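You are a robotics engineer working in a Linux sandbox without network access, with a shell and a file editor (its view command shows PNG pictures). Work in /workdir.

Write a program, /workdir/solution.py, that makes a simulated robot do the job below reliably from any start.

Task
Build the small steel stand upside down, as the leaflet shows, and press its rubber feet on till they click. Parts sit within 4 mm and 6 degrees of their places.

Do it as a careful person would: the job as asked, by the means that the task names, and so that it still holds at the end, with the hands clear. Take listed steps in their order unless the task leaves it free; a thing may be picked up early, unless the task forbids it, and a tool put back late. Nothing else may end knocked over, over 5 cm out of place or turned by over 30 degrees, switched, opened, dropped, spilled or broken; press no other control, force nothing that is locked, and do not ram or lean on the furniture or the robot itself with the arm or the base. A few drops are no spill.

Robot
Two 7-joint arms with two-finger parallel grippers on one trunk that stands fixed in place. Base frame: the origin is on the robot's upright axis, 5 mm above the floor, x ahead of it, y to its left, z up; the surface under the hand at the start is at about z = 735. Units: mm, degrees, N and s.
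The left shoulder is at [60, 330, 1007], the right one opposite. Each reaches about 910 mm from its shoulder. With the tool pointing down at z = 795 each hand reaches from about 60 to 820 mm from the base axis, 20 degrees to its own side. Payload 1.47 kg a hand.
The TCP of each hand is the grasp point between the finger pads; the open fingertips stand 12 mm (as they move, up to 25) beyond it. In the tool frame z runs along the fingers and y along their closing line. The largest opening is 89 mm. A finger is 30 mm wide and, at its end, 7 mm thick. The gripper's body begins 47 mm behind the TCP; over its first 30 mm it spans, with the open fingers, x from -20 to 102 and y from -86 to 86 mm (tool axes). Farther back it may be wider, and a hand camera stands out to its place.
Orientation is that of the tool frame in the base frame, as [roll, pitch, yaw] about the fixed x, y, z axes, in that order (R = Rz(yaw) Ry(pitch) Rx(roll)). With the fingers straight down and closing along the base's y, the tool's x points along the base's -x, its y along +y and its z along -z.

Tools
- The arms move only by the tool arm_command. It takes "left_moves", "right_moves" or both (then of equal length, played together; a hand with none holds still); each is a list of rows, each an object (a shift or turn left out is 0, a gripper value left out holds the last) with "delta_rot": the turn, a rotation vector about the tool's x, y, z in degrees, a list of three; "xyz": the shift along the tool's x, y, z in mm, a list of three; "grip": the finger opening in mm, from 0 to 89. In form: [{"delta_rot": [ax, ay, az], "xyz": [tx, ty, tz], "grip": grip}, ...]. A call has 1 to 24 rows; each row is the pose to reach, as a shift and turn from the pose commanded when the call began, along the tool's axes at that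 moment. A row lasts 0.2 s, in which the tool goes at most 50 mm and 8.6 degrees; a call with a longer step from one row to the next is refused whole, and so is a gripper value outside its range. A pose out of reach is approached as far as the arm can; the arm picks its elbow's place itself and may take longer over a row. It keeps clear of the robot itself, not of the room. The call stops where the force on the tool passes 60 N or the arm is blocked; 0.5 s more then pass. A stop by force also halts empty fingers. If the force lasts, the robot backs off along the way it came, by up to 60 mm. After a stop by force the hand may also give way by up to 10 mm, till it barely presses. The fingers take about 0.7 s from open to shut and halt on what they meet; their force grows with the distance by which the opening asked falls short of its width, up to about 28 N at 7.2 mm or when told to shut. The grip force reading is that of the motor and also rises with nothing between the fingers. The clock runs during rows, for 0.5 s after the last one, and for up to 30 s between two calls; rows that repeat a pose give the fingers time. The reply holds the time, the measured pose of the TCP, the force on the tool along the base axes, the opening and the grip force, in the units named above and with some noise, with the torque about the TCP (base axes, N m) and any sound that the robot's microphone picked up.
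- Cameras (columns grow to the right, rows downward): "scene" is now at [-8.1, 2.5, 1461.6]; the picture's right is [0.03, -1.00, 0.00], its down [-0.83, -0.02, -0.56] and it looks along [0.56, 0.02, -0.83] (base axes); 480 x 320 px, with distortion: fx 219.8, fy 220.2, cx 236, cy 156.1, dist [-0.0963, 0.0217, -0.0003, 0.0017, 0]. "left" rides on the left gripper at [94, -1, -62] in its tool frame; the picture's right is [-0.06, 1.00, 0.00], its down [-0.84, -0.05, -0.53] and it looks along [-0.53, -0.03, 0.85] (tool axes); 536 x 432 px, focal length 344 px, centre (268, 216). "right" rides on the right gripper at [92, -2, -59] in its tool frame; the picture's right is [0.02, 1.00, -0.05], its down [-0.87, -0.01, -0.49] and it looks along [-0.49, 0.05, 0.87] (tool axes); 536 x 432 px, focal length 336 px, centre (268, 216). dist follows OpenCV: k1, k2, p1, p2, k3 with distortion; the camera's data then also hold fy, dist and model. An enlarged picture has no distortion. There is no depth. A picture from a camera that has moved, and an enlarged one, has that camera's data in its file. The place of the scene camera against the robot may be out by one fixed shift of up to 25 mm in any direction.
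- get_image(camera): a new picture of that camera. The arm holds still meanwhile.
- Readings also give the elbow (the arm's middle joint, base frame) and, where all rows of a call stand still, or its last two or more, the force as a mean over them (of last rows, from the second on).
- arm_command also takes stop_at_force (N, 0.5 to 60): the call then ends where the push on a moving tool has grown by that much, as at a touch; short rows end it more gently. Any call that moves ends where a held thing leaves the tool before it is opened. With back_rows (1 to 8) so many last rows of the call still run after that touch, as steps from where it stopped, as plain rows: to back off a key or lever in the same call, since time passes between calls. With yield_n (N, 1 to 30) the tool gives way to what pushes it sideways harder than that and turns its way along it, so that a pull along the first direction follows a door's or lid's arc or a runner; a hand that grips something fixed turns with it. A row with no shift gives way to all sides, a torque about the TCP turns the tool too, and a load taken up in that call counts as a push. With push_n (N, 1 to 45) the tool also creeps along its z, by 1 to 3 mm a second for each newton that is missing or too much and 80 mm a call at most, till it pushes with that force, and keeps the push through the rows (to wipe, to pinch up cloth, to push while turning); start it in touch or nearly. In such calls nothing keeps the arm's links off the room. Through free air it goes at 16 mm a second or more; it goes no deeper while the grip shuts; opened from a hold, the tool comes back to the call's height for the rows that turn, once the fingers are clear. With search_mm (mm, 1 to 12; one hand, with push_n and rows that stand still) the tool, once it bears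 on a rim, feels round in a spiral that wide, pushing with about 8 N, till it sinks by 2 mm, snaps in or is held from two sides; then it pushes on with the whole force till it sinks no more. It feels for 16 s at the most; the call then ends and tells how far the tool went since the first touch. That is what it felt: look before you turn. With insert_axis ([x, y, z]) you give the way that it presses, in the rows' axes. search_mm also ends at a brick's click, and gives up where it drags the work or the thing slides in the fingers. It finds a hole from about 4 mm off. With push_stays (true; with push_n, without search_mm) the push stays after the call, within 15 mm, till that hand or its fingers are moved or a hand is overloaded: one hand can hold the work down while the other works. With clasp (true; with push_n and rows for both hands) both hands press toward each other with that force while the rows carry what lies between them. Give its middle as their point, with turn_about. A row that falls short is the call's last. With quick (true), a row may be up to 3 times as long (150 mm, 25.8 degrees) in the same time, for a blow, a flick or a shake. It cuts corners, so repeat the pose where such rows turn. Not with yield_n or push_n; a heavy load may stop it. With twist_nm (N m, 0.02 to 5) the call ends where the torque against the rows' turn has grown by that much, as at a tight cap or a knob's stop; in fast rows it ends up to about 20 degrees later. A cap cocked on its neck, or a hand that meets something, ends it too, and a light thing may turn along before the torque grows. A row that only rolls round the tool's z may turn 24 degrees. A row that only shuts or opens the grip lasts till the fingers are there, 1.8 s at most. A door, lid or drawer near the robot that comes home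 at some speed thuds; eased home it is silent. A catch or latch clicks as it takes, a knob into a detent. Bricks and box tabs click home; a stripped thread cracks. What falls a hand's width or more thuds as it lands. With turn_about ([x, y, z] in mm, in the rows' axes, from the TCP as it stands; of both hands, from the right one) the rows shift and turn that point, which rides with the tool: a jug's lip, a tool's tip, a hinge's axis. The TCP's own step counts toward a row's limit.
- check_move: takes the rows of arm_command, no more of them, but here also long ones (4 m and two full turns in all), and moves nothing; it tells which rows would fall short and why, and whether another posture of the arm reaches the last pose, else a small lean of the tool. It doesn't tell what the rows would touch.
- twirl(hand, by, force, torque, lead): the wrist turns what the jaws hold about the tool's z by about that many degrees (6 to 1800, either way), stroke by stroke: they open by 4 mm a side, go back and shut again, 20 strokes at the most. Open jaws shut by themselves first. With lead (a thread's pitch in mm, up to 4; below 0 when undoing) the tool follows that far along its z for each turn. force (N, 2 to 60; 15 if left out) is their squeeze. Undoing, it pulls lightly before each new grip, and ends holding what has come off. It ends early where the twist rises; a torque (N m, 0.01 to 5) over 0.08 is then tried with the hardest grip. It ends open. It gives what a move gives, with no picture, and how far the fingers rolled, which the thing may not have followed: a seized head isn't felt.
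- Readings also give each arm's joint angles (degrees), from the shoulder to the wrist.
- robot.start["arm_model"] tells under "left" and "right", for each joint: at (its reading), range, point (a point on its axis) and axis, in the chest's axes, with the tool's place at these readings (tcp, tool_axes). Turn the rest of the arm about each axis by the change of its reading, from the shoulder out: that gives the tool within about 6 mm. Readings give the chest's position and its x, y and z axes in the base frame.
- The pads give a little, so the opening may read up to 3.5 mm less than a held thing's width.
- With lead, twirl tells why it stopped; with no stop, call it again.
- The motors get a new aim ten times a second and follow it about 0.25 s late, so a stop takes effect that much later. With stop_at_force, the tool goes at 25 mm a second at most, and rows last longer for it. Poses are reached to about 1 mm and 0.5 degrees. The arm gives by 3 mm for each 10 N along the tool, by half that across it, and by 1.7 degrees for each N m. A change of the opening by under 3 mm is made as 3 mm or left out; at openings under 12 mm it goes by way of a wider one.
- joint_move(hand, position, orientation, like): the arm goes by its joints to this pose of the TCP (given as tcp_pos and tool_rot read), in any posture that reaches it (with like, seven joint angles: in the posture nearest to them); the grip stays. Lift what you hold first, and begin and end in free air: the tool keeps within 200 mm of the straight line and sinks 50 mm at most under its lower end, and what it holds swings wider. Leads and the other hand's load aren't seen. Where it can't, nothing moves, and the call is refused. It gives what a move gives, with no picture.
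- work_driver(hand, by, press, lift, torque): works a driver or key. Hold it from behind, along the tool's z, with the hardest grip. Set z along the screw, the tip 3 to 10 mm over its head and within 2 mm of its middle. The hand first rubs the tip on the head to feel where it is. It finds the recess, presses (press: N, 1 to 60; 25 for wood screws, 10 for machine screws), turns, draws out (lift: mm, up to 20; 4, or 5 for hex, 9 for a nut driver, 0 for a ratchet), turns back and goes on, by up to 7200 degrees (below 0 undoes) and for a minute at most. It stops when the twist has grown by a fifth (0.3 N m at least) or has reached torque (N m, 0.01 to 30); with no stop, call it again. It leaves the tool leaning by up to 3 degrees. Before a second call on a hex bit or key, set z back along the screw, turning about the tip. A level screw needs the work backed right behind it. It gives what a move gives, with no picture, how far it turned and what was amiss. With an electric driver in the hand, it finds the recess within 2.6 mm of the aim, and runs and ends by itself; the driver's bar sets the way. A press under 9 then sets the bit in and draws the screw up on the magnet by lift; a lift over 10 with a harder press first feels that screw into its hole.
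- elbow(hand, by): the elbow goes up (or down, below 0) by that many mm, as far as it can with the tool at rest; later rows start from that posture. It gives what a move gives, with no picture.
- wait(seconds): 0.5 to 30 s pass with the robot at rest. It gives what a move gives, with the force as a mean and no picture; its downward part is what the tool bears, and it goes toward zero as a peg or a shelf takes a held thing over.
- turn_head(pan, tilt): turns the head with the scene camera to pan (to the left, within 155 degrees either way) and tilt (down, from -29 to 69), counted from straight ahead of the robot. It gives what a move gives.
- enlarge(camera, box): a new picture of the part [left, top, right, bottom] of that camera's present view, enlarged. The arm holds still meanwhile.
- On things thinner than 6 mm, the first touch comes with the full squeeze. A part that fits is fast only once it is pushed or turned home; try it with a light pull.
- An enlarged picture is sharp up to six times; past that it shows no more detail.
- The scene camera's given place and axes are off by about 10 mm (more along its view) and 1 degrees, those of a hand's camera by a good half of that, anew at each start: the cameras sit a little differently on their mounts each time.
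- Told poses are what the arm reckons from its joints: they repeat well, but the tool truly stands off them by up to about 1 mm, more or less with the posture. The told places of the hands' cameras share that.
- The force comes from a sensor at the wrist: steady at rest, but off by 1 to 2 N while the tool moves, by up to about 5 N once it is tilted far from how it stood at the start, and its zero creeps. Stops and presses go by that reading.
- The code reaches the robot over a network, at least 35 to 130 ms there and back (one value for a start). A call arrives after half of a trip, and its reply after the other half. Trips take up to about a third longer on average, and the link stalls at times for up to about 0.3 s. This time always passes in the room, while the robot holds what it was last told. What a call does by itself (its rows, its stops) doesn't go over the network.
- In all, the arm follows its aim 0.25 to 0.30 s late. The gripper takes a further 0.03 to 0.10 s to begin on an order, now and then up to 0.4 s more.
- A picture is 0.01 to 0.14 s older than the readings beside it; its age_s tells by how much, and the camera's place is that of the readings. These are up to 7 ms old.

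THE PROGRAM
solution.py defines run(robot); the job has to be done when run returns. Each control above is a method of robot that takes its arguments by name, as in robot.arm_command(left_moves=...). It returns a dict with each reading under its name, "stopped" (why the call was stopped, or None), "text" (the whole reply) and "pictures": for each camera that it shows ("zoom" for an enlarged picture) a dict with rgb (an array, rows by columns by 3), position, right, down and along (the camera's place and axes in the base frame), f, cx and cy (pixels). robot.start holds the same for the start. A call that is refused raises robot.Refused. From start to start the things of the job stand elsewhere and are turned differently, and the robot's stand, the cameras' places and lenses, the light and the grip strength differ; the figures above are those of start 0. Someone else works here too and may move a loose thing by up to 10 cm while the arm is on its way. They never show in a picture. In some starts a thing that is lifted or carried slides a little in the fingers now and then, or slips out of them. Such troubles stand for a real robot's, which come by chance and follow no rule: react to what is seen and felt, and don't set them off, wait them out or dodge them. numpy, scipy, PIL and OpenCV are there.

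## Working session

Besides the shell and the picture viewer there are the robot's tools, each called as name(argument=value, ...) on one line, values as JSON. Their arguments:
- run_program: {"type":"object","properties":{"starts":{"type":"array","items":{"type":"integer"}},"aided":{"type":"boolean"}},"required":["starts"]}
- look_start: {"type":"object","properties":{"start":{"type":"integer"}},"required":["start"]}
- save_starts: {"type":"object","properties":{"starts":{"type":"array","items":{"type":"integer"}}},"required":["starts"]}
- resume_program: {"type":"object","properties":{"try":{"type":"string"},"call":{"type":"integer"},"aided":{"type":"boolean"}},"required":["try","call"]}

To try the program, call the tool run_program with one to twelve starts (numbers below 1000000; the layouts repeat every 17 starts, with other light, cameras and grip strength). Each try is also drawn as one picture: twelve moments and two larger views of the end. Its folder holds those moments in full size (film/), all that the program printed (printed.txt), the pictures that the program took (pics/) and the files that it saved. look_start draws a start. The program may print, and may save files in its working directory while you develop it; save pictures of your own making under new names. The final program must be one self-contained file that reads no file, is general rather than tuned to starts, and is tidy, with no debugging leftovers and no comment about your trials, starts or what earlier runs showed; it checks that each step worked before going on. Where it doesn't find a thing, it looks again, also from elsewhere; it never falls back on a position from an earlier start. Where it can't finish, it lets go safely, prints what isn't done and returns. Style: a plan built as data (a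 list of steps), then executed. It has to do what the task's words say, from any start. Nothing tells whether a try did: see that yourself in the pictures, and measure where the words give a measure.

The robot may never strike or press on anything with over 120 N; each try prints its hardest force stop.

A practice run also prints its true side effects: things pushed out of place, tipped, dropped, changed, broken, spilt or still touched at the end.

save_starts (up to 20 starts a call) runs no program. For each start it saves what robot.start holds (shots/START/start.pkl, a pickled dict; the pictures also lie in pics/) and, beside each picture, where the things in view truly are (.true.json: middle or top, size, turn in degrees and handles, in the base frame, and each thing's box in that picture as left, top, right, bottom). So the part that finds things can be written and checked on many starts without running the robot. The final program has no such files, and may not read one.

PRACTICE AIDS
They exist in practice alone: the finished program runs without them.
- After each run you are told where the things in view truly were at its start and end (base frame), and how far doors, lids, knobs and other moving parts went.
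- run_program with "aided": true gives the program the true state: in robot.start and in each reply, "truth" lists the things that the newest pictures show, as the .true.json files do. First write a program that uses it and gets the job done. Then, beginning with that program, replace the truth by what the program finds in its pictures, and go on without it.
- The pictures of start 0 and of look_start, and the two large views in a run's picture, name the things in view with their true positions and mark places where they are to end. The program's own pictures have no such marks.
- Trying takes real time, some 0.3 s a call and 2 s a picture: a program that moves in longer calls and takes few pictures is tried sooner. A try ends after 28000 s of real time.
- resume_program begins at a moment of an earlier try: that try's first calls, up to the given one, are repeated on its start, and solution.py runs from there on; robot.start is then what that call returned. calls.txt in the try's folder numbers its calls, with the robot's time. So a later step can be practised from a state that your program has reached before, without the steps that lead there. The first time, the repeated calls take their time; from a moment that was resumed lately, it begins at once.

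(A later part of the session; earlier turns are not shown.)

View /workdir/runs/012_start17/film.png

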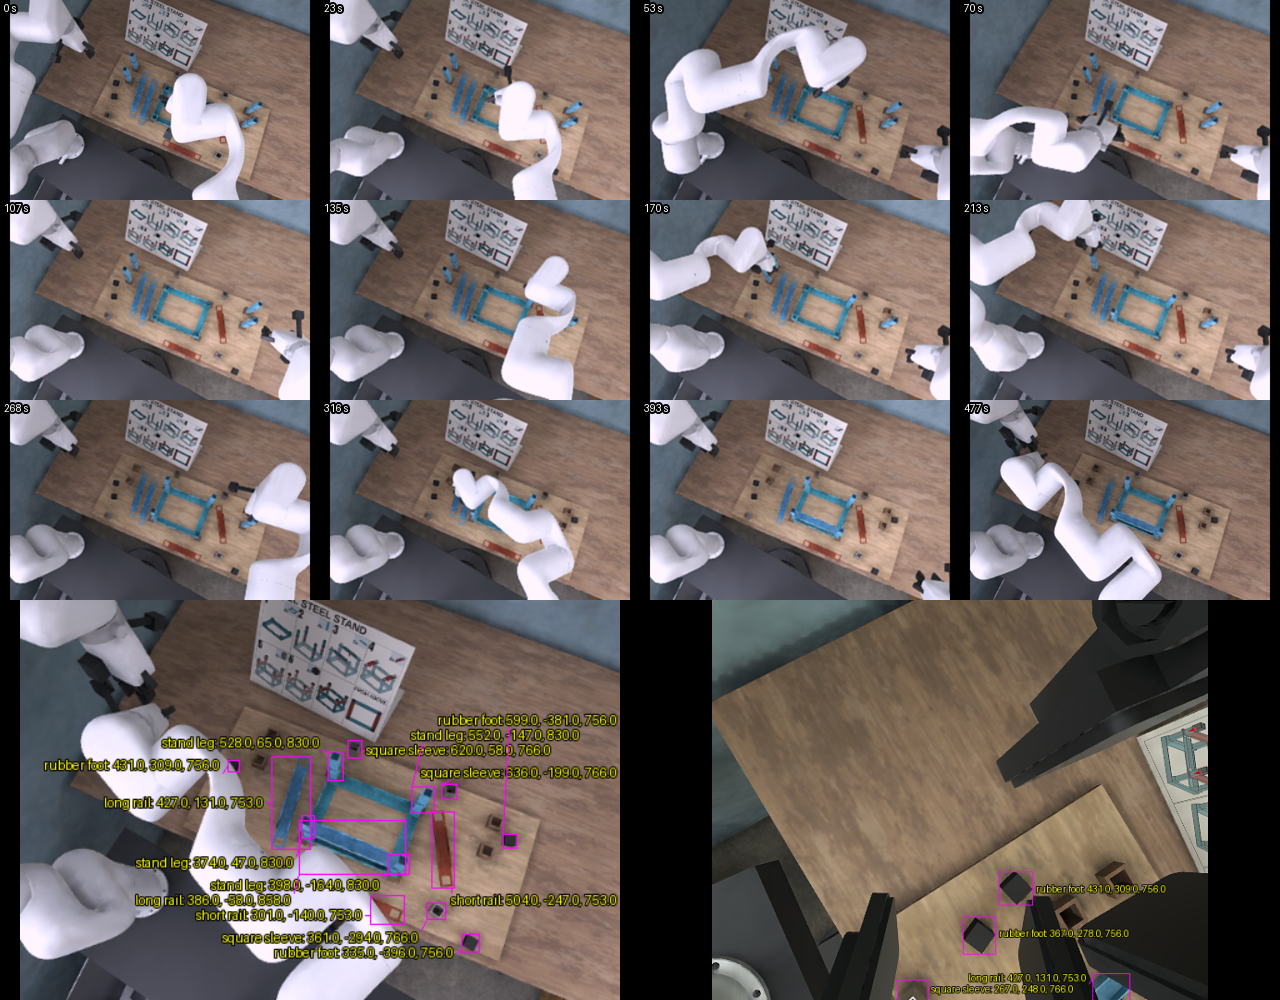

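```bash
cd /workdir && ls && cat mk.sh && wc -l src/* && cat src/a_geometry.py src/b_view.py
```

```text
__pycache__
dev
mk.sh
mont.py
pics
runs
shots
solution.py
src
start0
#!/bin/sh
# ./mk.sh N : dev build that stops after N troubles; ./mk.sh : clean build
cd /workdir
if [ -n "$1" ]; then (cat src/[a-y]_*.py dev/hook.py; echo "MAXTROUBLE=$1") > solution.py; else cat src/[a-y]_*.py > solution.py; fi
python3 -m py_compile solution.py && (python3 -m pyflakes solution.py 2>/dev/null | head)
  212 src/a_geometry.py
  277 src/b_view.py
  170 src/c_bench.py
  212 src/d_hand.py
  144 src/e_plan.py
  400 src/f_job.py
 1415 total
"""Builds the small steel stand upside down and presses its rubber feet on.

Every part is a known set of boxes. Its pose is found by laying the edges of those boxes on
the edges in the hand cameras' pictures, and every grasp is checked against the same boxes.
Poses are 4 x 4 matrices in the base frame; units are mm, degrees and N.
"""
import contextlib
import copy
import functools
import itertools
from collections import namedtuple

import cv2
import numpy as np
from scipy.optimize import linear_sum_assignment
from scipy.spatial.transform import Rotation

inv = np.linalg.inv
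norm = np.linalg.norm
UP = np.array([0.0, 0.0, 1.0])
SIGNS = (-1, 1)


# ---------------------------------------------------------------------------- geometry

def unit(v):
    return v / np.maximum(norm(v, axis=-1, keepdims=True), 1e-9)


def shift(x=0.0, y=0.0, z=0.0):
    pose = np.eye(4)
    pose[:3, 3] = x, y, z
    return pose


def turn(x=0.0, y=0.0, z=0.0):
    """The pose that turns by a rotation vector."""
    return nudge(np.array([0.0, 0.0, 0.0, x, y, z]))


def nudge(six):
    """Poses from rows of three shifts and a rotation vector."""
    poses = np.tile(np.eye(4), six.shape[:-1] + (1, 1))
    poses[..., :3, :3] = Rotation.from_rotvec(six[..., 3:6], degrees=True).as_matrix()
    poses[..., :3, 3] = six[..., :3]
    return poses


def turn_of(pose):
    return Rotation.from_matrix(pose[:3, :3]).as_rotvec(degrees=True)


def placed(pose, point):
    """The same orientation at another point."""
    return shift(*(point - pose[:3, 3])) @ pose


def apply(pose, points):
    return np.asarray(points, float) @ pose[:3, :3].T + pose[:3, 3]


def heading(v):
    return np.degrees(np.arctan2(v[1], v[0]))


def angle(a, b):
    return np.degrees(np.arccos(np.clip(unit(a) @ unit(b), -1, 1)))


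def levelled(pose, pivot):
    """The pose turned about a point until its z is upright."""
    righting = unit(np.cross(pose[:3, 2], UP)) * angle(pose[:3, 2], UP)
    return shift(*pivot) @ turn(*righting) @ shift(*-pivot) @ pose


def tool_down(yaw, lean=0.0):
    """Fingers down with the camera toward yaw; a lean above 0 lifts the camera's side."""
    return turn(z=yaw) @ turn(y=-lean) @ turn(x=180)


def box(x0, x1, y0, y1, z0, z1):
    return [[min(x0, x1), min(y0, y1), z0], [max(x0, x1), max(y0, y1), z1]]


def block(half_x, half_y, z0, z1, x=0.0, y=0.0):
    return box(x - half_x, x + half_x, y - half_y, y + half_y, z0, z1)


def ring(outer, inner, z0, z1, x=0.0, y=0.0):
    """Four walls; outer and inner are half widths, as one number or as an x, y pair."""
    (ox, oy), (ix, iy) = np.broadcast_to(outer, 2), np.broadcast_to(inner, 2)
    return ([box(x + s * ix, x + s * ox, y - oy, y + oy, z0, z1) for s in SIGNS]
            + [box(x - ix, x + ix, y + s * iy, y + s * oy, z0, z1) for s in SIGNS])


def corners(boxes):
    ends = np.array(list(itertools.product((0, 1), repeat=3)))
    return np.where(ends, boxes[:, None, 1], boxes[:, None, 0])


def screened(boxes, points, eye):
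    """Which points the boxes hide from the eye."""
    ray = (eye - points + 1e-9)[:, None]
    a, b = ((boxes[:, end] - points[:, None]) / ray for end in (0, 1))
    enter = np.maximum(np.minimum(a, b).max(-1), 0)
    leave = np.minimum(np.maximum(a, b).min(-1), 1)
    return (leave > enter + 1e-4).any(1)


class Solids:
    """Boxes at their poses, for finding how much room there is between two such sets."""

    def __init__(self, bodies):
        self.middle = np.vstack([apply(pose, boxes.mean(1)) for boxes, pose in bodies])
        self.half = np.vstack([(boxes[:, 1] - boxes[:, 0]) / 2 for boxes, _ in bodies])
        self.axes = np.vstack([[pose[:3, :3].T] * len(boxes) for boxes, pose in bodies])

    def gaps(self, other, pose=np.eye(4), enough=25.0):
        """For each of these boxes, moved by pose: its least gap to the other set."""
        middle, axes = apply(pose, self.middle), self.axes @ pose[:3, :3].T
        apart = other.middle - middle[:, None]
        span = (abs(axes) * self.half[..., None]).sum(1)[:, None]
        span = span + (abs(other.axes) * other.half[..., None]).sum(1)
        i, j = np.nonzero((abs(apart) - span).max(-1) < enough)
        a, b = axes[i], other.axes[j]
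        across = np.cross(a[:, :, None], b[:, None]).reshape(-1, 9, 3)
        lines = np.concatenate([a, b, unit(across + 1e-6)], 1).transpose(0, 2, 1)
        gap = (abs(apart[i, j][:, None] @ lines) - self.half[i][:, None] @ abs(a @ lines)
               - other.half[j][:, None] @ abs(b @ lines))
        gaps = np.full(len(middle), enough)
        np.minimum.at(gaps, i, gap.max(-1)[:, 0])
        return gaps


class Shape:
    """A rigid body made of boxes, with points along its outer edges (those above a given height)."""

    SIGHT_LINES = unit(np.array([v for v in itertools.product((-3, -1.4, -0.4, 0.4, 1.4, 3), repeat=3)
                                 if max(map(abs, v)) == 3]))

    def __init__(self, boxes, spacing, above=-np.inf):
        self.boxes = np.array(boxes, float)
        self.hull = np.array([[self.boxes[:, 0].min(0), self.boxes[:, 1].max(0)]])
        self.middle = self.hull[0].mean(0)
        self.size = self.hull[0, 1] - self.hull[0, 0]
        self.radius = norm(self.size) / 2
        self.flip = shift(*self.middle) @ turn(x=180) @ shift(*-self.middle)
        points, ways = [], []
        for (low, high), axis in itertools.product(self.boxes, range(3)):
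            way, u, v = np.roll(np.eye(3), -axis, 0)
            count = max(1, round((high - low)[axis] / spacing))
            line = np.outer((np.arange(count) + 0.5) / count, way)
            for corner in (0, u, v, u + v):
                edge = low + (line + corner) * (high - low)
                filled = sum(self.holds(edge + 0.02 * (s * u + t * v)) for s in SIGNS for t in SIGNS)
                edge = edge[(filled == 1) & (edge[:, 2] > above)]
                points += list(edge)
                ways += [way] * len(edge)
        self.points, self.ways = np.array(points), np.array(ways)
        shown = np.array([~screened(self.boxes, self.points, self.middle + 1000 * line)
                          for line in self.SIGHT_LINES])
        often = np.flatnonzero(shown.mean(0) > 0.25)
        self.few = often[np.linspace(0, len(often) - 1, 72).astype(int)]
        self.few_shown = shown[:, self.few]

    def holds(self, points):
        within = (points[:, None] > self.boxes[:, 0]) & (points[:, None] < self.boxes[:, 1])
        return within.all(-1).any(-1).astype(int)


# ---------------------------------------------------------------------------- the kit
# Sizes at scale 1; the kit's own scale is measured on the frame. A part's origin is the middle
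# of its underside as it sits in the upside-down stand.

SPAN = np.array([112.0, 82.0])
CORNERS = [SPAN * (sx, sy) for sy in (1, -1) for sx in SIGNS]
SOCKET_TOP, LEG_TOP = 39.8, 173.0
BOARD = block(430, 190, -12, 0)
HOLDERS = [block(17, 17, 0, 25, s * 315, y) for s in SIGNS for y in (50, 130)]
CHOCKS = [block(17.5, 17.5, 0, 8, *(corner + 11 * np.sign(corner))) for corner in CORNERS]


def rail_boxes(reach):
    boxes = [block(reach - 16, 16, 0, 3)]
    for s in SIGNS:
        boxes += ring(16, 10.87, 0, 3, x=s * reach)
        boxes.append(box(30 - reach, reach - 30, s * 13.6, s * 16, 3, 13.8))
    return boxes


KIT = {
    "frame": (ring(SPAN + 15.55, SPAN + 13.0, 0, 24.8) + ring(SPAN + 13.0, SPAN - 13.5, 0, 2.9)
              + [wall for c in CORNERS for wall in ring(13.05, 11.75, 2.9, SOCKET_TOP, *c)]),
    "leg": ring(10, 8.6, 0, 170) + ring(14, 10, 105, 108),
    "long rail": rail_boxes(SPAN[0]),
    "short rail": rail_boxes(SPAN[1]),
    "sleeve": ring(13.05, 11.45, 0, 41),
    "foot": ring(14, 11.4, 0, 15) + [block(14, 14, 15, 19.7)],
}
COLOUR = {"leg": "blue", "long rail": "blue", "short rail": "red", "foot": "black", "sleeve": "grey"}
SEATS = {
    "leg": [(*corner, 2.9, 0) for corner in CORNERS],
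    "long rail": [(0, s * SPAN[1], 110.9, 0) for s in (1, -1)],
    "short rail": [(s * SPAN[0], 0, 113.9, 90) for s in SIGNS],
    "sleeve": [(*corner, 116.9, 0) for corner in CORNERS],
    "foot": [(*corner, 158.0, 0) for corner in CORNERS],
}


def stances_of(kind):
    """How a part can rest: as it sits in the stand or, unless it is flat, on its side."""
    return [np.eye(4)] if "rail" in kind else [np.eye(4), turn(y=90)]


# ---------------------------------------------------------------------------- pictures

def camera_pose(picture):
    pose = shift(*picture["position"])
    axes = np.array([picture["right"], picture["down"], picture["along"]]).T
    pose[:3, :3] = Rotation.from_matrix(axes).as_matrix()
    return pose


def sample(image, pixels):
    pixels = pixels.astype(np.float32)
    return cv2.remap(image, pixels[..., 0], pixels[..., 1], cv2.INTER_LINEAR,
                     borderMode=cv2.BORDER_REPLICATE)


class View:
    """One picture from a hand camera, with the camera's pose and the fingers that are in it."""

    DIRECTIONS = 8

    def __init__(self, picture, correction, fingers):
        self.rgb = np.asarray(picture["rgb"])
        self.size = np.array(self.rgb.shape[1::-1])
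        self.focal = picture["f"]
        self.centre = np.array([picture["cx"], picture["cy"]]) - 0.5
        self.told = camera_pose(picture)
        self.pose = self.told @ correction
        self.fingers = fingers
        self.tone = cv2.GaussianBlur(16 * np.sqrt(self.rgb.astype(np.float32) + 4), (0, 0), 0.8)
        self.ridge_maps = {}

    def project(self, points, pose=None):
        local = apply(inv(self.pose if pose is None else pose), points)
        return self.focal * local[..., :2] / np.maximum(local[..., 2:], 1) + self.centre

    def covers(self, pixels, border=3):
        return ((pixels > border) & (pixels < self.size - 1 - border)).all(-1)

    def pixel_size(self, point):
        return max(apply(inv(self.pose), point)[2], 30) / self.focal

    def on_plane(self, pixels, z):
        """Where the rays through these pixels meet the level z."""
        flat = (np.asarray(pixels) - self.centre) / self.focal
        rays = flat @ self.pose[:3, :2].T + self.pose[:3, 2]
        return self.pose[:3, 3] + rays * (z - self.pose[2, 3]) / np.minimum(rays[..., 2:], -0.05)

    def silhouette(self, bodies, grow=0):
        mask = np.zeros(self.rgb.shape[:2], np.uint8)
        for boxes, pose in bodies:
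            for pixels in self.project(apply(pose, corners(boxes))):
                outline = cv2.convexHull(np.clip(pixels, -2e4, 2e4).round().astype(np.int32))
                cv2.fillConvexPoly(mask, outline, 1)
        return cv2.dilate(mask, np.ones((2 * grow + 1,) * 2, np.uint8)) > 0

    def sees(self, points, bodies):
        """Which points are in the picture and hidden neither by the bodies nor by the fingers."""
        seen = self.covers(self.project(points))
        for boxes, pose in [*bodies, self.fingers]:
            local = inv(pose)
            seen[seen] = ~screened(boxes, apply(local, points[seen]), apply(local, self.pose[:3, 3]))
        return seen

    def colours(self):
        """For each of the kit's colours, how much each pixel looks like it (0 to 1)."""
        red, green, blue = np.log(self.tone).transpose(2, 0, 1)
        bluish, reddish = (blue - red - 0.07) / 0.06, (red - green - np.median(red - green) - 0.1) / 0.08
        dark = (np.percentile(self.tone.max(-1), 60) * 0.8 - self.tone.max(-1)) / 25
        return {name: np.clip(likeness, 0, 1).astype(np.float32) for name, likeness in (
            ("blue", bluish), ("red", reddish), ("black", np.minimum(dark, 1 - reddish)),
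            ("grey", np.minimum(1 - reddish, 2.5 - bluish)))}

    def rectangles(self, size, covered):
        """How much each pixel seems to lie within a rectangle of edges of that size, in pixels."""
        reach = int(max(size))
        around = np.mgrid[-reach:reach + 1, -reach:reach + 1].T
        ridges = self.ridges(2) * ~covered

        def sides(k, length, apart):
            along, across = abs(around @ turn(z=180 * k / self.DIRECTIONS)[:2, :2]).transpose(2, 0, 1)
            lines = (along < 0.4 * length) & (abs(across - apart / 2) < 1.5)
            return cv2.filter2D(ridges[k], cv2.CV_32F, lines / lines.sum() / 170)

        best = np.max([np.minimum(sides(k, *size), sides(k - self.DIRECTIONS // 2, *size[::-1]))
                       for k in range(self.DIRECTIONS)], 0)
        return cv2.dilate(best, (norm(around, axis=-1) < 0.2 * sum(size)).astype(np.uint8))

    def ridges(self, width):
        """For each direction: how clear an edge runs that way within width pixels (0 to 1)."""
        if width not in self.ridge_maps:
            dx, dy = (cv2.Sobel(self.tone, cv2.CV_32F, *order, scale=1 / 8) for order in ((1, 0), (0, 1)))
            doubled = ((dy - 1j * dx) ** 2).sum(-1)
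            clear = np.clip((np.sqrt(abs(doubled)) - 2.5) / 6, 0, 1)
            disc = cv2.getStructuringElement(cv2.MORPH_ELLIPSE, (2 * width - 1,) * 2)
            layers = []
            for k in range(self.DIRECTIONS):
                match = np.clip(3 * np.cos(np.angle(doubled) - 2 * np.pi * k / self.DIRECTIONS) - 1.6, 0, 1)
                layers.append(cv2.GaussianBlur(cv2.dilate(clear * match, disc), (0, 0), 0.5 * width))
            self.ridge_maps[width] = (255 * np.array(layers)).astype(np.uint8)
        return self.ridge_maps[width]

    def edges_near(self, points, ways, reach):
        """Looks across model edges, up to reach mm, for the edges in the picture.

        Gives the pixels found, the normals that were followed, and where there was an edge.
        """
        pixels = self.project(points)
        along = unit(self.project(points + 0.1 * ways) - pixels)
        normals = along[:, ::-1] * (1, -1)
        reach = max(1.5, reach / self.pixel_size(points.mean(0)))
        steps = np.arange(-int(reach) - 2, int(reach) + 3)
        line = pixels[:, None] + steps[:, None] * normals[:, None]
        strips = [sample(self.tone, line + aside * along[:, None]) for aside in (-2, 0, 2)]
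        profile = sum(strips) / 3
        slope = norm(profile[:, 2:] - profile[:, :-2], axis=-1) / 2
        askew = norm(strips[2] - strips[0], axis=-1)[:, 2:-2] / 4
        before, here, after, steps = slope[:, :-2], slope[:, 1:-1], slope[:, 2:], steps[2:-2]
        peak = (here >= before) & (here > after) & (here > 3.0) & (here > 2 * askew)
        merit = peak * np.minimum(here, 15) * np.exp(-1.5 * (steps / reach) ** 2)
        best = np.arange(len(points)), merit.argmax(1)
        bend = np.minimum(before[best] - 2 * here[best] + after[best], -1e-6)
        offset = steps[best[1]] + 0.5 * (before[best] - after[best]) / bend
        return pixels + offset[:, None] * normals, normals, peak[best]


def fit_edges(shape, views, model, leeway, reaches, bodies=()):
    """Finds the numbers for which a shape's edges lie on those in the views.

    model(numbers) gives the shape's pose and the cameras' poses; leeway is how far each number
    is expected to be from 0. Gives the numbers and their support: the share of edge points that
    found an edge, leaving out the best of the three directions, which any straight line may fit.
    """
    leeway, views = np.asarray(leeway, float), [copy.copy(view) for view in views]
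    free = np.eye(len(leeway))
    x = np.zeros(len(leeway))
    for stage, reach in enumerate(reaches):
        pose, cameras = model(x * leeway)
        points, ways = apply(pose, shape.points), shape.ways @ pose[:3, :3].T
        for view, camera in zip(views, cameras):
            view.pose = camera
        if stage % 3 == 0:
            shown = [np.flatnonzero(view.sees(points, [(shape.boxes, pose), *bodies])
                                    & (abs((unit(points - view.pose[:3, 3]) * ways).sum(1)) < 0.94))
                     for view in views]
        matches = []
        for k, (view, seen) in enumerate(zip(views, shown)):
            if len(seen):
                pixels, normals, found = view.edges_near(points[seen], ways[seen], reach)
                slack = max(0.4, 0.25 * reach / view.pixel_size(points[seen].mean(0)))
                matches.append((k, seen[found], pixels[found], normals[found] / slack))
        if sum(len(match[1]) for match in matches) < 12:
            return x * leeway, 0.0

        def misfit(x):
            pose, cameras = model(x * leeway)
            points = apply(pose, shape.points)
            return np.concatenate([((views[k].project(points[own], cameras[k]) - pixels) * normals).sum(1)
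                                   for k, own, pixels, normals in matches])

        errors = misfit(x)
        slopes = np.array([(misfit(x + 1e-4 * step) - errors) / 1e-4 for step in free])
        for _ in range(5):
            weighted = slopes / (1 + errors ** 2) / 4
            step = -np.linalg.solve(weighted @ slopes.T + free, weighted @ errors + x)
            x, errors = x + step, errors + step @ slopes
    hits = shape.ways[np.concatenate([match[1] for match in matches])[abs(errors) < 3]].sum(0)
    tries = shape.ways[np.concatenate(shown)].sum(0)
    weaker = np.argsort(hits / (tries + 5))[:2]
    return x * leeway, hits[weaker].sum() / (tries[weaker].sum() + 8)


def narrowing(reach):
    return [r for r in (10, 7, 5, 3.5, 2.5, 1.8, 1.2, 0.8, 0.5, 0.3) if r <= reach]


def refine(shape, pose, views, leeway, reach, bodies=(), axes=None):
    """The pose near the given one that fits the views best, and its support.

    leeway: three shifts and three turns in the given axes, else in the base's, at the shape's middle.
    Each camera is allowed to be a little off its told place.
    """
    axes = shift(*apply(pose, shape.middle)) if axes is None else axes
    within = inv(axes) @ pose

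    def model(x):
        return axes @ nudge(x[:6]) @ within, [shift(*off) @ view.pose for off, view in zip(x[6:].reshape(-1, 3), views)]

    doubt = [0.1 + norm(view.pose[:3, 3] - axes[:3, 3]) / 600 for view in views]
    x, support = fit_edges(shape, views, model, [*leeway, *np.repeat(doubt, 3)], narrowing(reach), bodies)
    return model(x)[0], support


def best_fit(shape, pose, views, leeway, reach, bodies=(), axes=None):
    """Like refine, but also from poses round the given one, in case that one leads to the wrong edges."""
    axes = shift(*apply(pose, shape.middle)) if axes is None else axes
    best = refine(shape, pose, views, leeway, 1.8, bodies, axes)
    steps = [np.zeros(6)] + [s * step for step in np.diag(leeway) if step.max() > 1.5 for s in SIGNS]
    for step in steps:
        if best[1] > 0.85:
            break
        fit = refine(shape, axes @ nudge(step) @ inv(axes) @ pose, views, leeway, reach, bodies, axes)
        if fit[1] > best[1] + 0.03:
            best = fit
    return best


def evidence(shape, pose, views, bodies):
    """Edge points that the views bear out, less half of those that they should show and don't."""
    total = 0.0
    for view in views:
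        fitted = refine(shape, pose, [view], [0.5] * 6, 1.8, bodies)[0]
        points, ways = apply(fitted, shape.points), shape.ways @ fitted[:3, :3].T
        seen = view.sees(points, [(shape.boxes, fitted), *bodies])
        if seen.any():
            total += 1.5 * view.edges_near(points[seen], ways[seen], 0.6)[2].sum() - 0.5 * seen.sum()
    return total


def scan(shape, turns, middles, views, covered, step):
    """Tries each turn at each of its places for the shape's middle; gives the best pose.

    covered holds a mask for each view of the pixels that show other things.
    """
    points = ((shape.points[shape.few] - shape.middle) @ turns[:, :3, :3].transpose(0, 2, 1))
    ways = shape.ways[shape.few] @ turns[:, :3, :3].transpose(0, 2, 1)
    centre = middles.mean((0, 1))
    total, count = np.zeros(middles.shape[:2]), np.full(middles.shape[:2], 10.0)
    for view, mask in zip(views, covered):
        toward_eye = (view.pose[:3, 3] - centre) @ turns[:, :3, :3]
        shown = shape.few_shown[(toward_eye @ Shape.SIGHT_LINES.T).argmax(1)]
        along = view.project(centre + points + ways) - view.project(centre + points)
        direction = np.rint(heading(along.T).T / 180 * View.DIRECTIONS).astype(int) % View.DIRECTIONS
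        local = (apply(inv(view.pose), middles).astype(np.float32)[:, :, None]
                 + (points @ view.pose[:3, :3]).astype(np.float32)[:, None])
        zoom = view.focal / np.maximum(local[..., 2], 1)
        column, row = (np.clip((local[..., k] * zoom + float(view.centre[k] + 0.5)).astype(np.int32),
                               0, view.size[k] - 1) for k in (0, 1))
        counted = shown[:, None] & np.pad(~mask[1:-1, 1:-1], 1)[row, column]
        ridges = view.ridges(int(np.ceil(0.55 * step / view.pixel_size(centre))))
        total += (ridges[direction[:, None], row, column] * counted).sum(-1)
        count += counted.sum(-1)
    best = np.unravel_index((total / count).argmax(), total.shape)
    return shift(*middles[best]) @ turns[best[0]] @ shift(*-shape.middle)


def spot_frame(view, level):
    """Finds the frame as a blue rectangle; gives its rough pose and scale, or None."""
    cell = 3.0
    steps = cell * np.arange(-130, 131)
    grid = np.stack([*np.meshgrid(steps, steps, indexing="ij"), np.zeros((len(steps),) * 2)], -1)
    ground = grid + view.on_plane(view.centre, level + 10)
    pixels = view.project(ground)
    blue = sample(view.colours["blue"], pixels) * view.covers(pixels)
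    best, found = 0.55, None
    for yaw, scale in itertools.product(range(-180, 0, 3), (0.86, 0.91, 0.96, 1.01, 1.06)):
        outside = (abs(apply(turn(z=-yaw), grid[70:-70, 70:-70])[..., :2]) / scale - SPAN).max(-1)
        band, beside = abs(outside) < 14, (abs(outside) > 18) & (abs(outside) < 30)
        merit = cv2.filter2D(blue, -1, band / band.sum() - beside / beside.sum(),
                             borderType=cv2.BORDER_CONSTANT)
        if merit.max() > best:
            x, y, _ = ground[np.unravel_index(merit.argmax(), merit.shape)]
            best, found = merit.max(), (shift(x, y, level) @ turn(z=yaw), scale)
    return found


def calibrate(shape, pose, scale, views, scale_leeway):
    """Fits the frame's pose and scale and the error of the camera's mount to views from all round."""
    def model(x):
        size = np.diag([scale + x[12]] * 3 + [1])
        return pose @ nudge(x[:6]) @ size, [view.told @ nudge(x[6:12]) for view in views]

    leeway = [10, 10, 15, 0.05, 0.05, 3, 5, 5, 5, 0.6, 0.6, 0.6, scale_leeway]
    x, support = fit_edges(shape, views, model, leeway, [14, 14, 10, 7, 5, 3.5, 2.5] + narrowing(3.5))
    return pose @ nudge(x[:6]), scale + x[12], nudge(x[6:12]), support
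```

```bash
cd /workdir && cat src/c_bench.py src/d_hand.py
```

```text
# ---------------------------------------------------------------------------- the bench

FLAT = [4, 4, 2, 0.7, 0.7, 5]
LOOSE = [4, 4, 3, 6, 6, 6]


class Part:
    def __init__(self, kind, shape, pose):
        self.kind, self.shape, self.pose = kind, shape, pose
        self.seat = None

    @property
    def middle(self):
        return apply(self.pose, self.shape.middle)

    @property
    def body(self):
        return self.shape.boxes, self.pose

    @property
    def hull(self):
        return self.shape.hull, self.pose

    @property
    def upright(self):
        return angle(self.pose[:3, 2], UP) < 4

    def outline(self, margin):
        return apply(self.pose, corners(self.shape.hull + [[-margin], [margin]]))


class Bench:
    """What is known of the board, the frame on it and the parts."""

    CELL = 3.0

    def __init__(self, frame, scale):
        self.frame, self.scale, self.level = frame, scale, frame[2, 3]
        self.shapes = {kind: Shape(np.array(boxes) * scale, 2.5 if kind in ("sleeve", "foot") else 4.0)
                       for kind, boxes in KIT.items()}
        self.leg_end = Shape(self.shapes["leg"].boxes, 1.5, above=self.shapes["leg"].size[2] - 12)
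        self.board = np.array([BOARD]) * scale
        self.fixtures = [(np.array(boxes) * scale, frame) for boxes in (KIT["frame"], HOLDERS, CHOCKS)]
        self.parts, self.vacated = [], []
        x, y = np.meshgrid(np.arange(-660, 661, self.CELL), np.arange(-390, 391, self.CELL), indexing="ij")
        self.grid = apply(frame, np.stack([x, y, 0 * x], -1))

    def seat(self, kind, number):
        *place, yaw = SEATS[kind][number]
        return self.frame @ shift(*np.array(place) * self.scale) @ turn(z=yaw)

    def loose(self, kind=None):
        return [part for part in self.parts if part.seat is None and kind in (None, part.kind)]

    def seated(self, kind):
        return {part.seat: part for part in self.parts if part.kind == kind and part.seat is not None}

    def missing(self):
        return [kind for kind in COLOUR if sum(part.kind == kind for part in self.parts) < len(SEATS[kind])]

    def forget(self, part):
        self.parts.remove(part)
        self.vacated.append(part.middle)

    def bodies(self, without=None):
        return self.fixtures + [part.body for part in self.parts if part is not without]

    def screens(self, without=None):
        return self.bodies(without) + [(self.board - (0, 0, 1.5), self.frame)]

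    def beyond_board(self, points):
        """How far points lie outside the board's ends and outside its sides."""
        return abs(apply(inv(self.frame), points)[..., :2]) - self.board[0, 1, :2]

    def unlikely(self, points):
        """A handicap for finds that lie far from the board."""
        return np.clip(self.beyond_board(points).max(-1) - 70, 0, None) / 500

    def ground(self, points, inset=0.0):
        return self.level + self.board[0, 0, 2] * (self.beyond_board(points).max(-1) > -inset)

    def rested(self, shape, orientation, places):
        """Where the shape's middle comes to lie when it is lowered at each of the places."""
        edge = apply(orientation, shape.points[::5] - shape.middle)
        edge = edge[edge[:, 2] < edge[:, 2].min() + 12]
        height = (self.ground(places[:, None] + edge, inset=2.0) - edge[:, 2]).max(1)
        return np.column_stack([places[:, :2], height])

    def patches(self, kind, views, covered):
        """Spots where a part may lie, best first, as (merit, place, yaw, stance).

        Most parts are told by their colour; sleeves mirror the board, and are told by their outline.
        """
        shape, spots = self.shapes[kind], []
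        for stance in stances_of(kind):
            size = abs(stance[:3, :3] @ shape.size)
            plane = self.grid + UP * max(size[2] / 2 - 4, size[2] - 8 - size[2] / 10)
            total, count = np.zeros(plane.shape[:2]), np.full(plane.shape[:2], 0.3)
            for view, mask in zip(views, covered):
                cue = view.colours[COLOUR[kind]]
                if kind == "sleeve":
                    cue = view.rectangles(size[:2] / view.pixel_size(view.on_plane(view.centre, plane[0, 0, 2])), mask)
                pixels = view.project(plane)
                seen = view.covers(pixels) * sample((~mask).astype(np.float32), pixels)
                total += seen * sample(cue, pixels)
                count += seen
            cells = int((norm(size[:2]) / 2 + 15) / self.CELL)
            around = np.mgrid[-cells:cells + 1, -cells:cells + 1].transpose(1, 2, 0) * self.CELL
            yaws, merits = np.arange(0, 180, 3 if size[0] > 100 else 30), []
            for yaw in yaws:
                outside = (abs(around @ turn(z=yaw)[:2, :2]) - size[:2] / 2).max(-1)
                inside, beside = outside < 0, (outside > 4) & (outside < 12)
                merits.append(cv2.filter2D((total / count).astype(np.float32), -1,
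                                           inside / inside.sum() - 0.8 * beside / beside.sum()))
            merit, best_yaw = np.max(merits, 0), yaws[np.argmax(merits, 0)]
            merit -= self.unlikely(self.grid).astype(np.float32)
            peaks = (merit > 0.25) & (merit >= cv2.dilate(merit, np.ones((11, 11), np.uint8)))
            spots += [(m, place, yaw + heading(self.frame[:, 0]), stance)
                      for m, place, yaw in zip(merit[peaks], self.grid[peaks], best_yaw[peaks])]
        return sorted(spots, key=lambda spot: -spot[0])

    def match(self, kind, views, covered, place, yaw, stance):
        """The best fit of a part that rests near a spot, flat or tipped over the board's edge."""
        shape = self.shapes[kind]
        length, width, _ = abs(stance[:3, :3] @ shape.size)
        yaws = yaw + (np.arange(-3, 4, 1.5) if length > 100 else np.arange(0, 90 if length == width else 180, 9))
        beyond = self.beyond_board(place)
        tilts = [0]
        if abs(beyond.max()) < 0.6 * length:
            tilts += [5, 10, 20, 30] if length > 100 else [20, 38]
        outward = self.frame[:3, beyond.argmax()]
        hinge = np.cross(UP, outward) * np.sign(outward @ (place - self.frame[:3, 3]))
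        turns = np.array([turn(*hinge * tilt) @ turn(z=each) @ stance for tilt in tilts for each in yaws])
        places = place + np.mgrid[-12:13:3, -12:13:3, 0:1].reshape(3, -1).T
        middles = np.array([self.rested(shape, each, places) for each in turns])
        near = [k for k, view in enumerate(views)
                if view.covers(view.project(place), -shape.radius / view.pixel_size(place))]
        views, covered = [views[k] for k in near], [covered[k] for k in near]
        pose = scan(shape, turns, middles, views, covered, 3.0)
        return refine(shape, pose, views, LOOSE if len(tilts) > 1 else FLAT, 3.5, self.screens())

    def colour_share(self, part, views, covered):
        masks = [view.silhouette([part.body]) & ~mask for view, mask in zip(views, covered)]
        likeness = np.concatenate([view.colours[COLOUR[part.kind]][mask] for view, mask in zip(views, masks)])
        return likeness.sum() / (len(likeness) + 100)

    def find(self, kind, views):
        """Takes note of the parts of this kind that the views show and that are not known yet."""
        covered = [view.silhouette([*self.bodies(), view.fingers], 2) for view in views]
        finds = []
        for merit, *spot in self.patches(kind, views, covered)[:30]:
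            pose, support = self.match(kind, views, covered, *spot)
            part = Part(kind, self.shapes[kind], pose)
            support -= 0.1 * sum(norm(place - part.middle) < 10 for place in self.vacated[-3:])
            if support > 0.33 and support + merit > 0.85 and self.colour_share(part, views, covered) > 0.55:
                finds.append((support + merit / 2, part))
        for _, part in sorted(finds, key=lambda find: -find[0]):
            others = Solids(self.fixtures[:1] + [other.hull for other in self.parts])
            if kind in self.missing() and Solids([part.hull]).gaps(others)[0] > -6:
                self.parts.append(part)

    def review(self, views):
        """Forgets the loose parts that the views show to be gone."""
        for part in self.loose():
            edge, screens = apply(part.pose, part.shape.points[part.shape.few]), self.screens(part)
            showing = [view for view in views if view.sees(edge, screens).mean() > 0.7]
            if showing and refine(part.shape, part.pose, showing, FLAT, 3.5, screens)[1] < 0.25:
                self.forget(part)


# ---------------------------------------------------------------------------- the hands

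WIDE = 89.0
TABLE = 735.0


class Trouble(Exception):
    """A step did not go as it should."""


def fingertip(opening):
    """How far the fingertips stand beyond the TCP: they swing on links 55 mm long."""
    return np.sqrt(55.0 ** 2 - (opening / 2 - 9) ** 2) - 30


def hand_boxes(opening):
    """The hand in the tool's axes; the first two boxes are the fingertips."""
    half, tip = opening / 2, fingertip(opening)
    fingers = [box(-15, 15, s * half, s * (half + thick), tip - back, tip - front)
               for thick, front, back in ((7, 0, 13), (12, 13, 42), (30, 42, 62), (45, 62, 100)) for s in SIGNS]
    body = [block(20, 50, -77, -47), block(38, 52, -150, -77), box(-58, -38, -18, 18, -118, -78),
            block(46, 50, -300, -150)]
    camera = [box(68, 115, -17, 17, -95, -52), box(38, 105, -8, 8, -122, -85)]
    return np.array(fingers + body + camera)


def swing(pose):
    """The turn that takes straight down to the tool's z, and the yaw that is left after it."""
    tilt = unit(np.cross(-UP, pose[:3, 2])) * angle(-UP, pose[:3, 2])
    return tilt, heading((turn(*-tilt) @ pose)[:, 0])


class Hand:
    """One arm with its gripper and camera. Every move starts from the measured pose."""

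    def __init__(self, robot, side):
        self.robot, self.side = robot, side
        self.sign = 1 if side == "left" else -1
        self.sounds = []
        self.ceiling = TABLE + LEG_TOP + 70
        self.load, self.within = None, None
        joints = np.array(robot.start["arm_model"][side]["point"])
        self.shoulder = robot.start["chest position"] + joints[1]
        self.upper_arm, self.forearm = norm(joints[3] - joints[1]), norm(joints[4] - joints[3])
        self.read(robot.start)
        self.correction = np.eye(4)
        self.lens = View(robot.start["pictures"][side], self.correction, None)
        self.told_mount = inv(self.pose) @ self.lens.told

    @property
    def mount(self):
        return self.told_mount @ self.correction

    def read(self, reply):
        self.pose = shift(*reply[f"{self.side}_tcp_pos"])
        self.pose[:3, :3] = Rotation.from_euler("xyz", reply[f"{self.side}_tool_rot"], degrees=True).as_matrix()
        self.opening = reply[f"{self.side}_opening"]
        self.squeezing = reply[f"{self.side}_grasp_force"] > 8 or self.opening < 5
        self.force = np.array(reply[f"{self.side}_wrist_force"])
        self.elbow = np.array(reply[f"{self.side}_elbow"])
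        self.roll = self.sign * reply[f"{self.side}_joint angles"][6]
        self.sounds += [line for line in reply["text"].splitlines() if line.startswith("heard")]
        if self.load:
            self.load.pose = self.pose @ self.within

    def heard_click(self):
        return any("snap" in sound or "click" in sound for sound in self.sounds)

    def hold(self, part, within):
        self.load, self.within = part, within
        part.pose = self.pose @ within

    def command(self, rows, **options):
        reply = self.robot.arm_command(**{f"{self.side}_moves": rows}, **options)
        self.read(reply)
        return reply["stopped"]

    def posture(self, pose):
        """With the elbow up: the wrist's place and the angles of its joints (twist, bend, roll)."""
        z = pose[:3, 2]
        offset = unit((pose[:3, 3] - self.shoulder) * (1, 1, 0))
        for _ in range(3):
            wrist = pose[:3, 3] - 247 * z - 76 * offset
            out = wrist - self.shoulder
            cosine = (out @ out + self.forearm ** 2 - self.upper_arm ** 2) / (2 * norm(out) * self.forearm)
            slope = np.arcsin(out[2] / norm(out)) - np.arccos(np.clip(cosine, -1, 1)) - np.radians(12.7)
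            forearm = unit(out * (1, 1, 0)) * np.cos(slope) + UP * np.sin(slope)
            offset = unit(forearm - (forearm @ z) * z)
        twist = angle(np.cross(forearm, z), np.cross(UP, out))
        return wrist, twist, angle(forearm, z), heading(offset @ pose[:3, :2])

    def strain(self, pose):
        """How awkward a pose is for the arm: about 0 if easy, infinite if out of its range."""
        wrist, twist, bend, roll = self.posture(pose)
        reach = norm(wrist - self.shoulder)
        shares = np.clip([(reach - 540) / 95, (370 - reach) / 190, (40 - bend) / 24, (bend - 115) / 35,
                          (twist - 50) / 65, (abs(roll) - 70) / 85, (self.sign * wrist[1] - 460) / 120], 0, None)
        return shares @ shares if shares.max() < 1 else np.inf

    def yaw_change(self, target):
        """The turn to the target, the way round that the last joint allows."""
        yaws = []
        for pose, roll in (self.pose, self.roll), (target, self.posture(target)[3]):
            near = heading(pose[:3, 3] - self.shoulder) + roll
            yaws.append(near + (swing(pose)[1] - near + 180) % 360 - 180)
        return yaws[1] - yaws[0]

    def path(self, target, stride):
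        (tilt, yaw), start = swing(self.pose), self.pose[:3, 3]
        way, tilting, yawing = target[:3, 3] - start, swing(target)[0] - tilt, self.yaw_change(target)
        count = int(max(norm(way) / stride, (norm(tilting) + abs(yawing)) / 7.5)) + 1
        return [shift(*(start + u * way)) @ turn(*(tilt + u * tilting)) @ tool_down(yaw + u * yawing)
                for u in np.arange(1, count + 1) / count]

    def follow(self, path, **options):
        steps = [inv(self.pose) @ pose for pose in path]
        return self.command([{"xyz": step[:3, 3].tolist(), "delta_rot": turn_of(step).tolist()} for step in steps],
                            **options)

    def go(self, target, stride=40.0, high=False):
        """A straight move through free air that has to arrive; the elbow is kept from swinging out."""
        arrivals = 0
        for _ in range(30):
            if self.sign * (self.elbow - self.shoulder)[1] > 185:
                self.read(self.robot.elbow(hand=self.side, by=120))
            path = [self.lifted(pose) if high else pose for pose in self.path(target, stride)]
            folded = any(norm(self.posture(pose)[0] - self.shoulder) < 350 for pose in path)
            rows = 3 if folded and high else 23
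            arrivals += len(path) <= rows
            stopped = self.follow((path + [target])[:rows + 1])
            if stopped:
                raise Trouble(f"the {self.side} arm {stopped}")
            if arrivals and self.near(target, 4):
                return
            if arrivals > 2:
                break
        raise Trouble(f"the {self.side} arm fell short of its aim")

    def lifted(self, pose):
        """The pose raised until the hand and its load pass over everything on the board."""
        lowest = apply(pose, corners(hand_boxes(30)))[..., 2].min()
        if self.load:
            lowest = min(lowest, apply(pose @ self.within, corners(self.load.shape.hull))[..., 2].min())
        return shift(z=max(self.ceiling - lowest, 0)) @ pose

    def above(self, pose):
        """The pose lifted, and tipped outward or inward if the arm needs that to get there."""
        pivot = apply(pose @ self.within, self.load.shape.middle) if self.load else pose[:3, 3]
        hinge = unit(np.cross(pivot - self.shoulder, UP))
        poses = {tip: self.lifted(shift(*pivot) @ turn(*hinge * tip) @ shift(*-pivot) @ pose)
                 for tip in (0, 6, -6, 12, -12, 20, -20, 30, -30)}
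        return poses[min(poses, key=lambda tip: self.strain(poses[tip]) + abs(tip) / 8)]

    def rise(self):
        if not self.near(self.lifted(self.pose), 5):
            self.go(self.above(self.pose))

    def travel(self, target):
        """Goes up, and then across to above the target."""
        self.rise()
        self.go(self.above(target), high=True)

    def near(self, target, distance):
        return norm(self.pose[:3, 3] - target[:3, 3]) < distance and norm(turn_of(inv(self.pose) @ target)) < 2

    def feel(self, target, stride, force):
        """A slow straight move that ends at a touch; tells whether there was one."""
        path = self.path(target, max(stride, norm(target[:3, 3] - self.pose[:3, 3]) / 21))
        return bool(self.follow((path + [target])[:24], stop_at_force=force))

    def line_up(self, target, points):
        """Trims the pose until the given points, in the tool's axes, are right above their aims."""
        for _ in range(6):
            if norm((apply(self.pose, points) - apply(target, points))[:, :2], axis=1).max() < 0.3:
                return
            self.follow(self.path(target, 10)[:20] + [target])

    def grip(self, opening):
        self.command([{"grip": float(opening)}])

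    def look(self, points=None):
        """A picture: the whole view, or the part round the given points enlarged."""
        if points is None:
            picture = self.robot.get_image(camera=self.side)["pictures"][self.side]
        else:
            size = self.lens.size
            pixels = np.clip(self.lens.project(points, self.pose @ self.mount).reshape(-1, 2), 0, size)
            half = size / 2 * np.clip((np.ptp(pixels, axis=0) / size).max(), 1 / 6, 0.98)
            middle = np.clip((pixels.min(0) + pixels.max(0)) / 2, half, size - half)
            part = [int(round(edge)) for edge in (*(middle - half), *(middle + half))]
            picture = self.robot.enlarge(camera=self.side, box=part)["pictures"]["zoom"]
        fingers = hand_boxes(self.opening + 1.5)[:6] + [[-1, 0, 0], [1, 0, 1]]
        return View(picture, self.correction, (fingers, self.pose))

    def viewpoint(self, point, distance, choices):
        """The easiest of the (yaw, lean, cost) choices for pointing the camera at a point, as (cost, pose)."""
        options = []
        for yaw, lean, cost in choices:
            ahead = tool_down(yaw, lean) @ self.mount @ shift(z=distance)
            pose = self.lifted(shift(*(point - ahead[:3, 3])) @ tool_down(yaw, lean))
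            options.append((cost + self.strain(pose) + abs(self.yaw_change(pose)) / 400, pose))
        return min(options, key=lambda option: option[0])

    def peek(self, point, side, tool):
        """A pose, turned as the given one, from which the camera sees a point past one side of the load."""
        tool = self.lifted(tool)
        camera = tool @ self.mount
        ray = min((camera[:3, :3] @ unit(np.array([0.36 * side, down, 1])) for down in (-0.3, 0.05)),
                  key=lambda ray: ray[2])
        return shift(*(point + ray * (camera[2, 3] - point[2]) / ray[2] - camera[:3, 3])) @ tool
```

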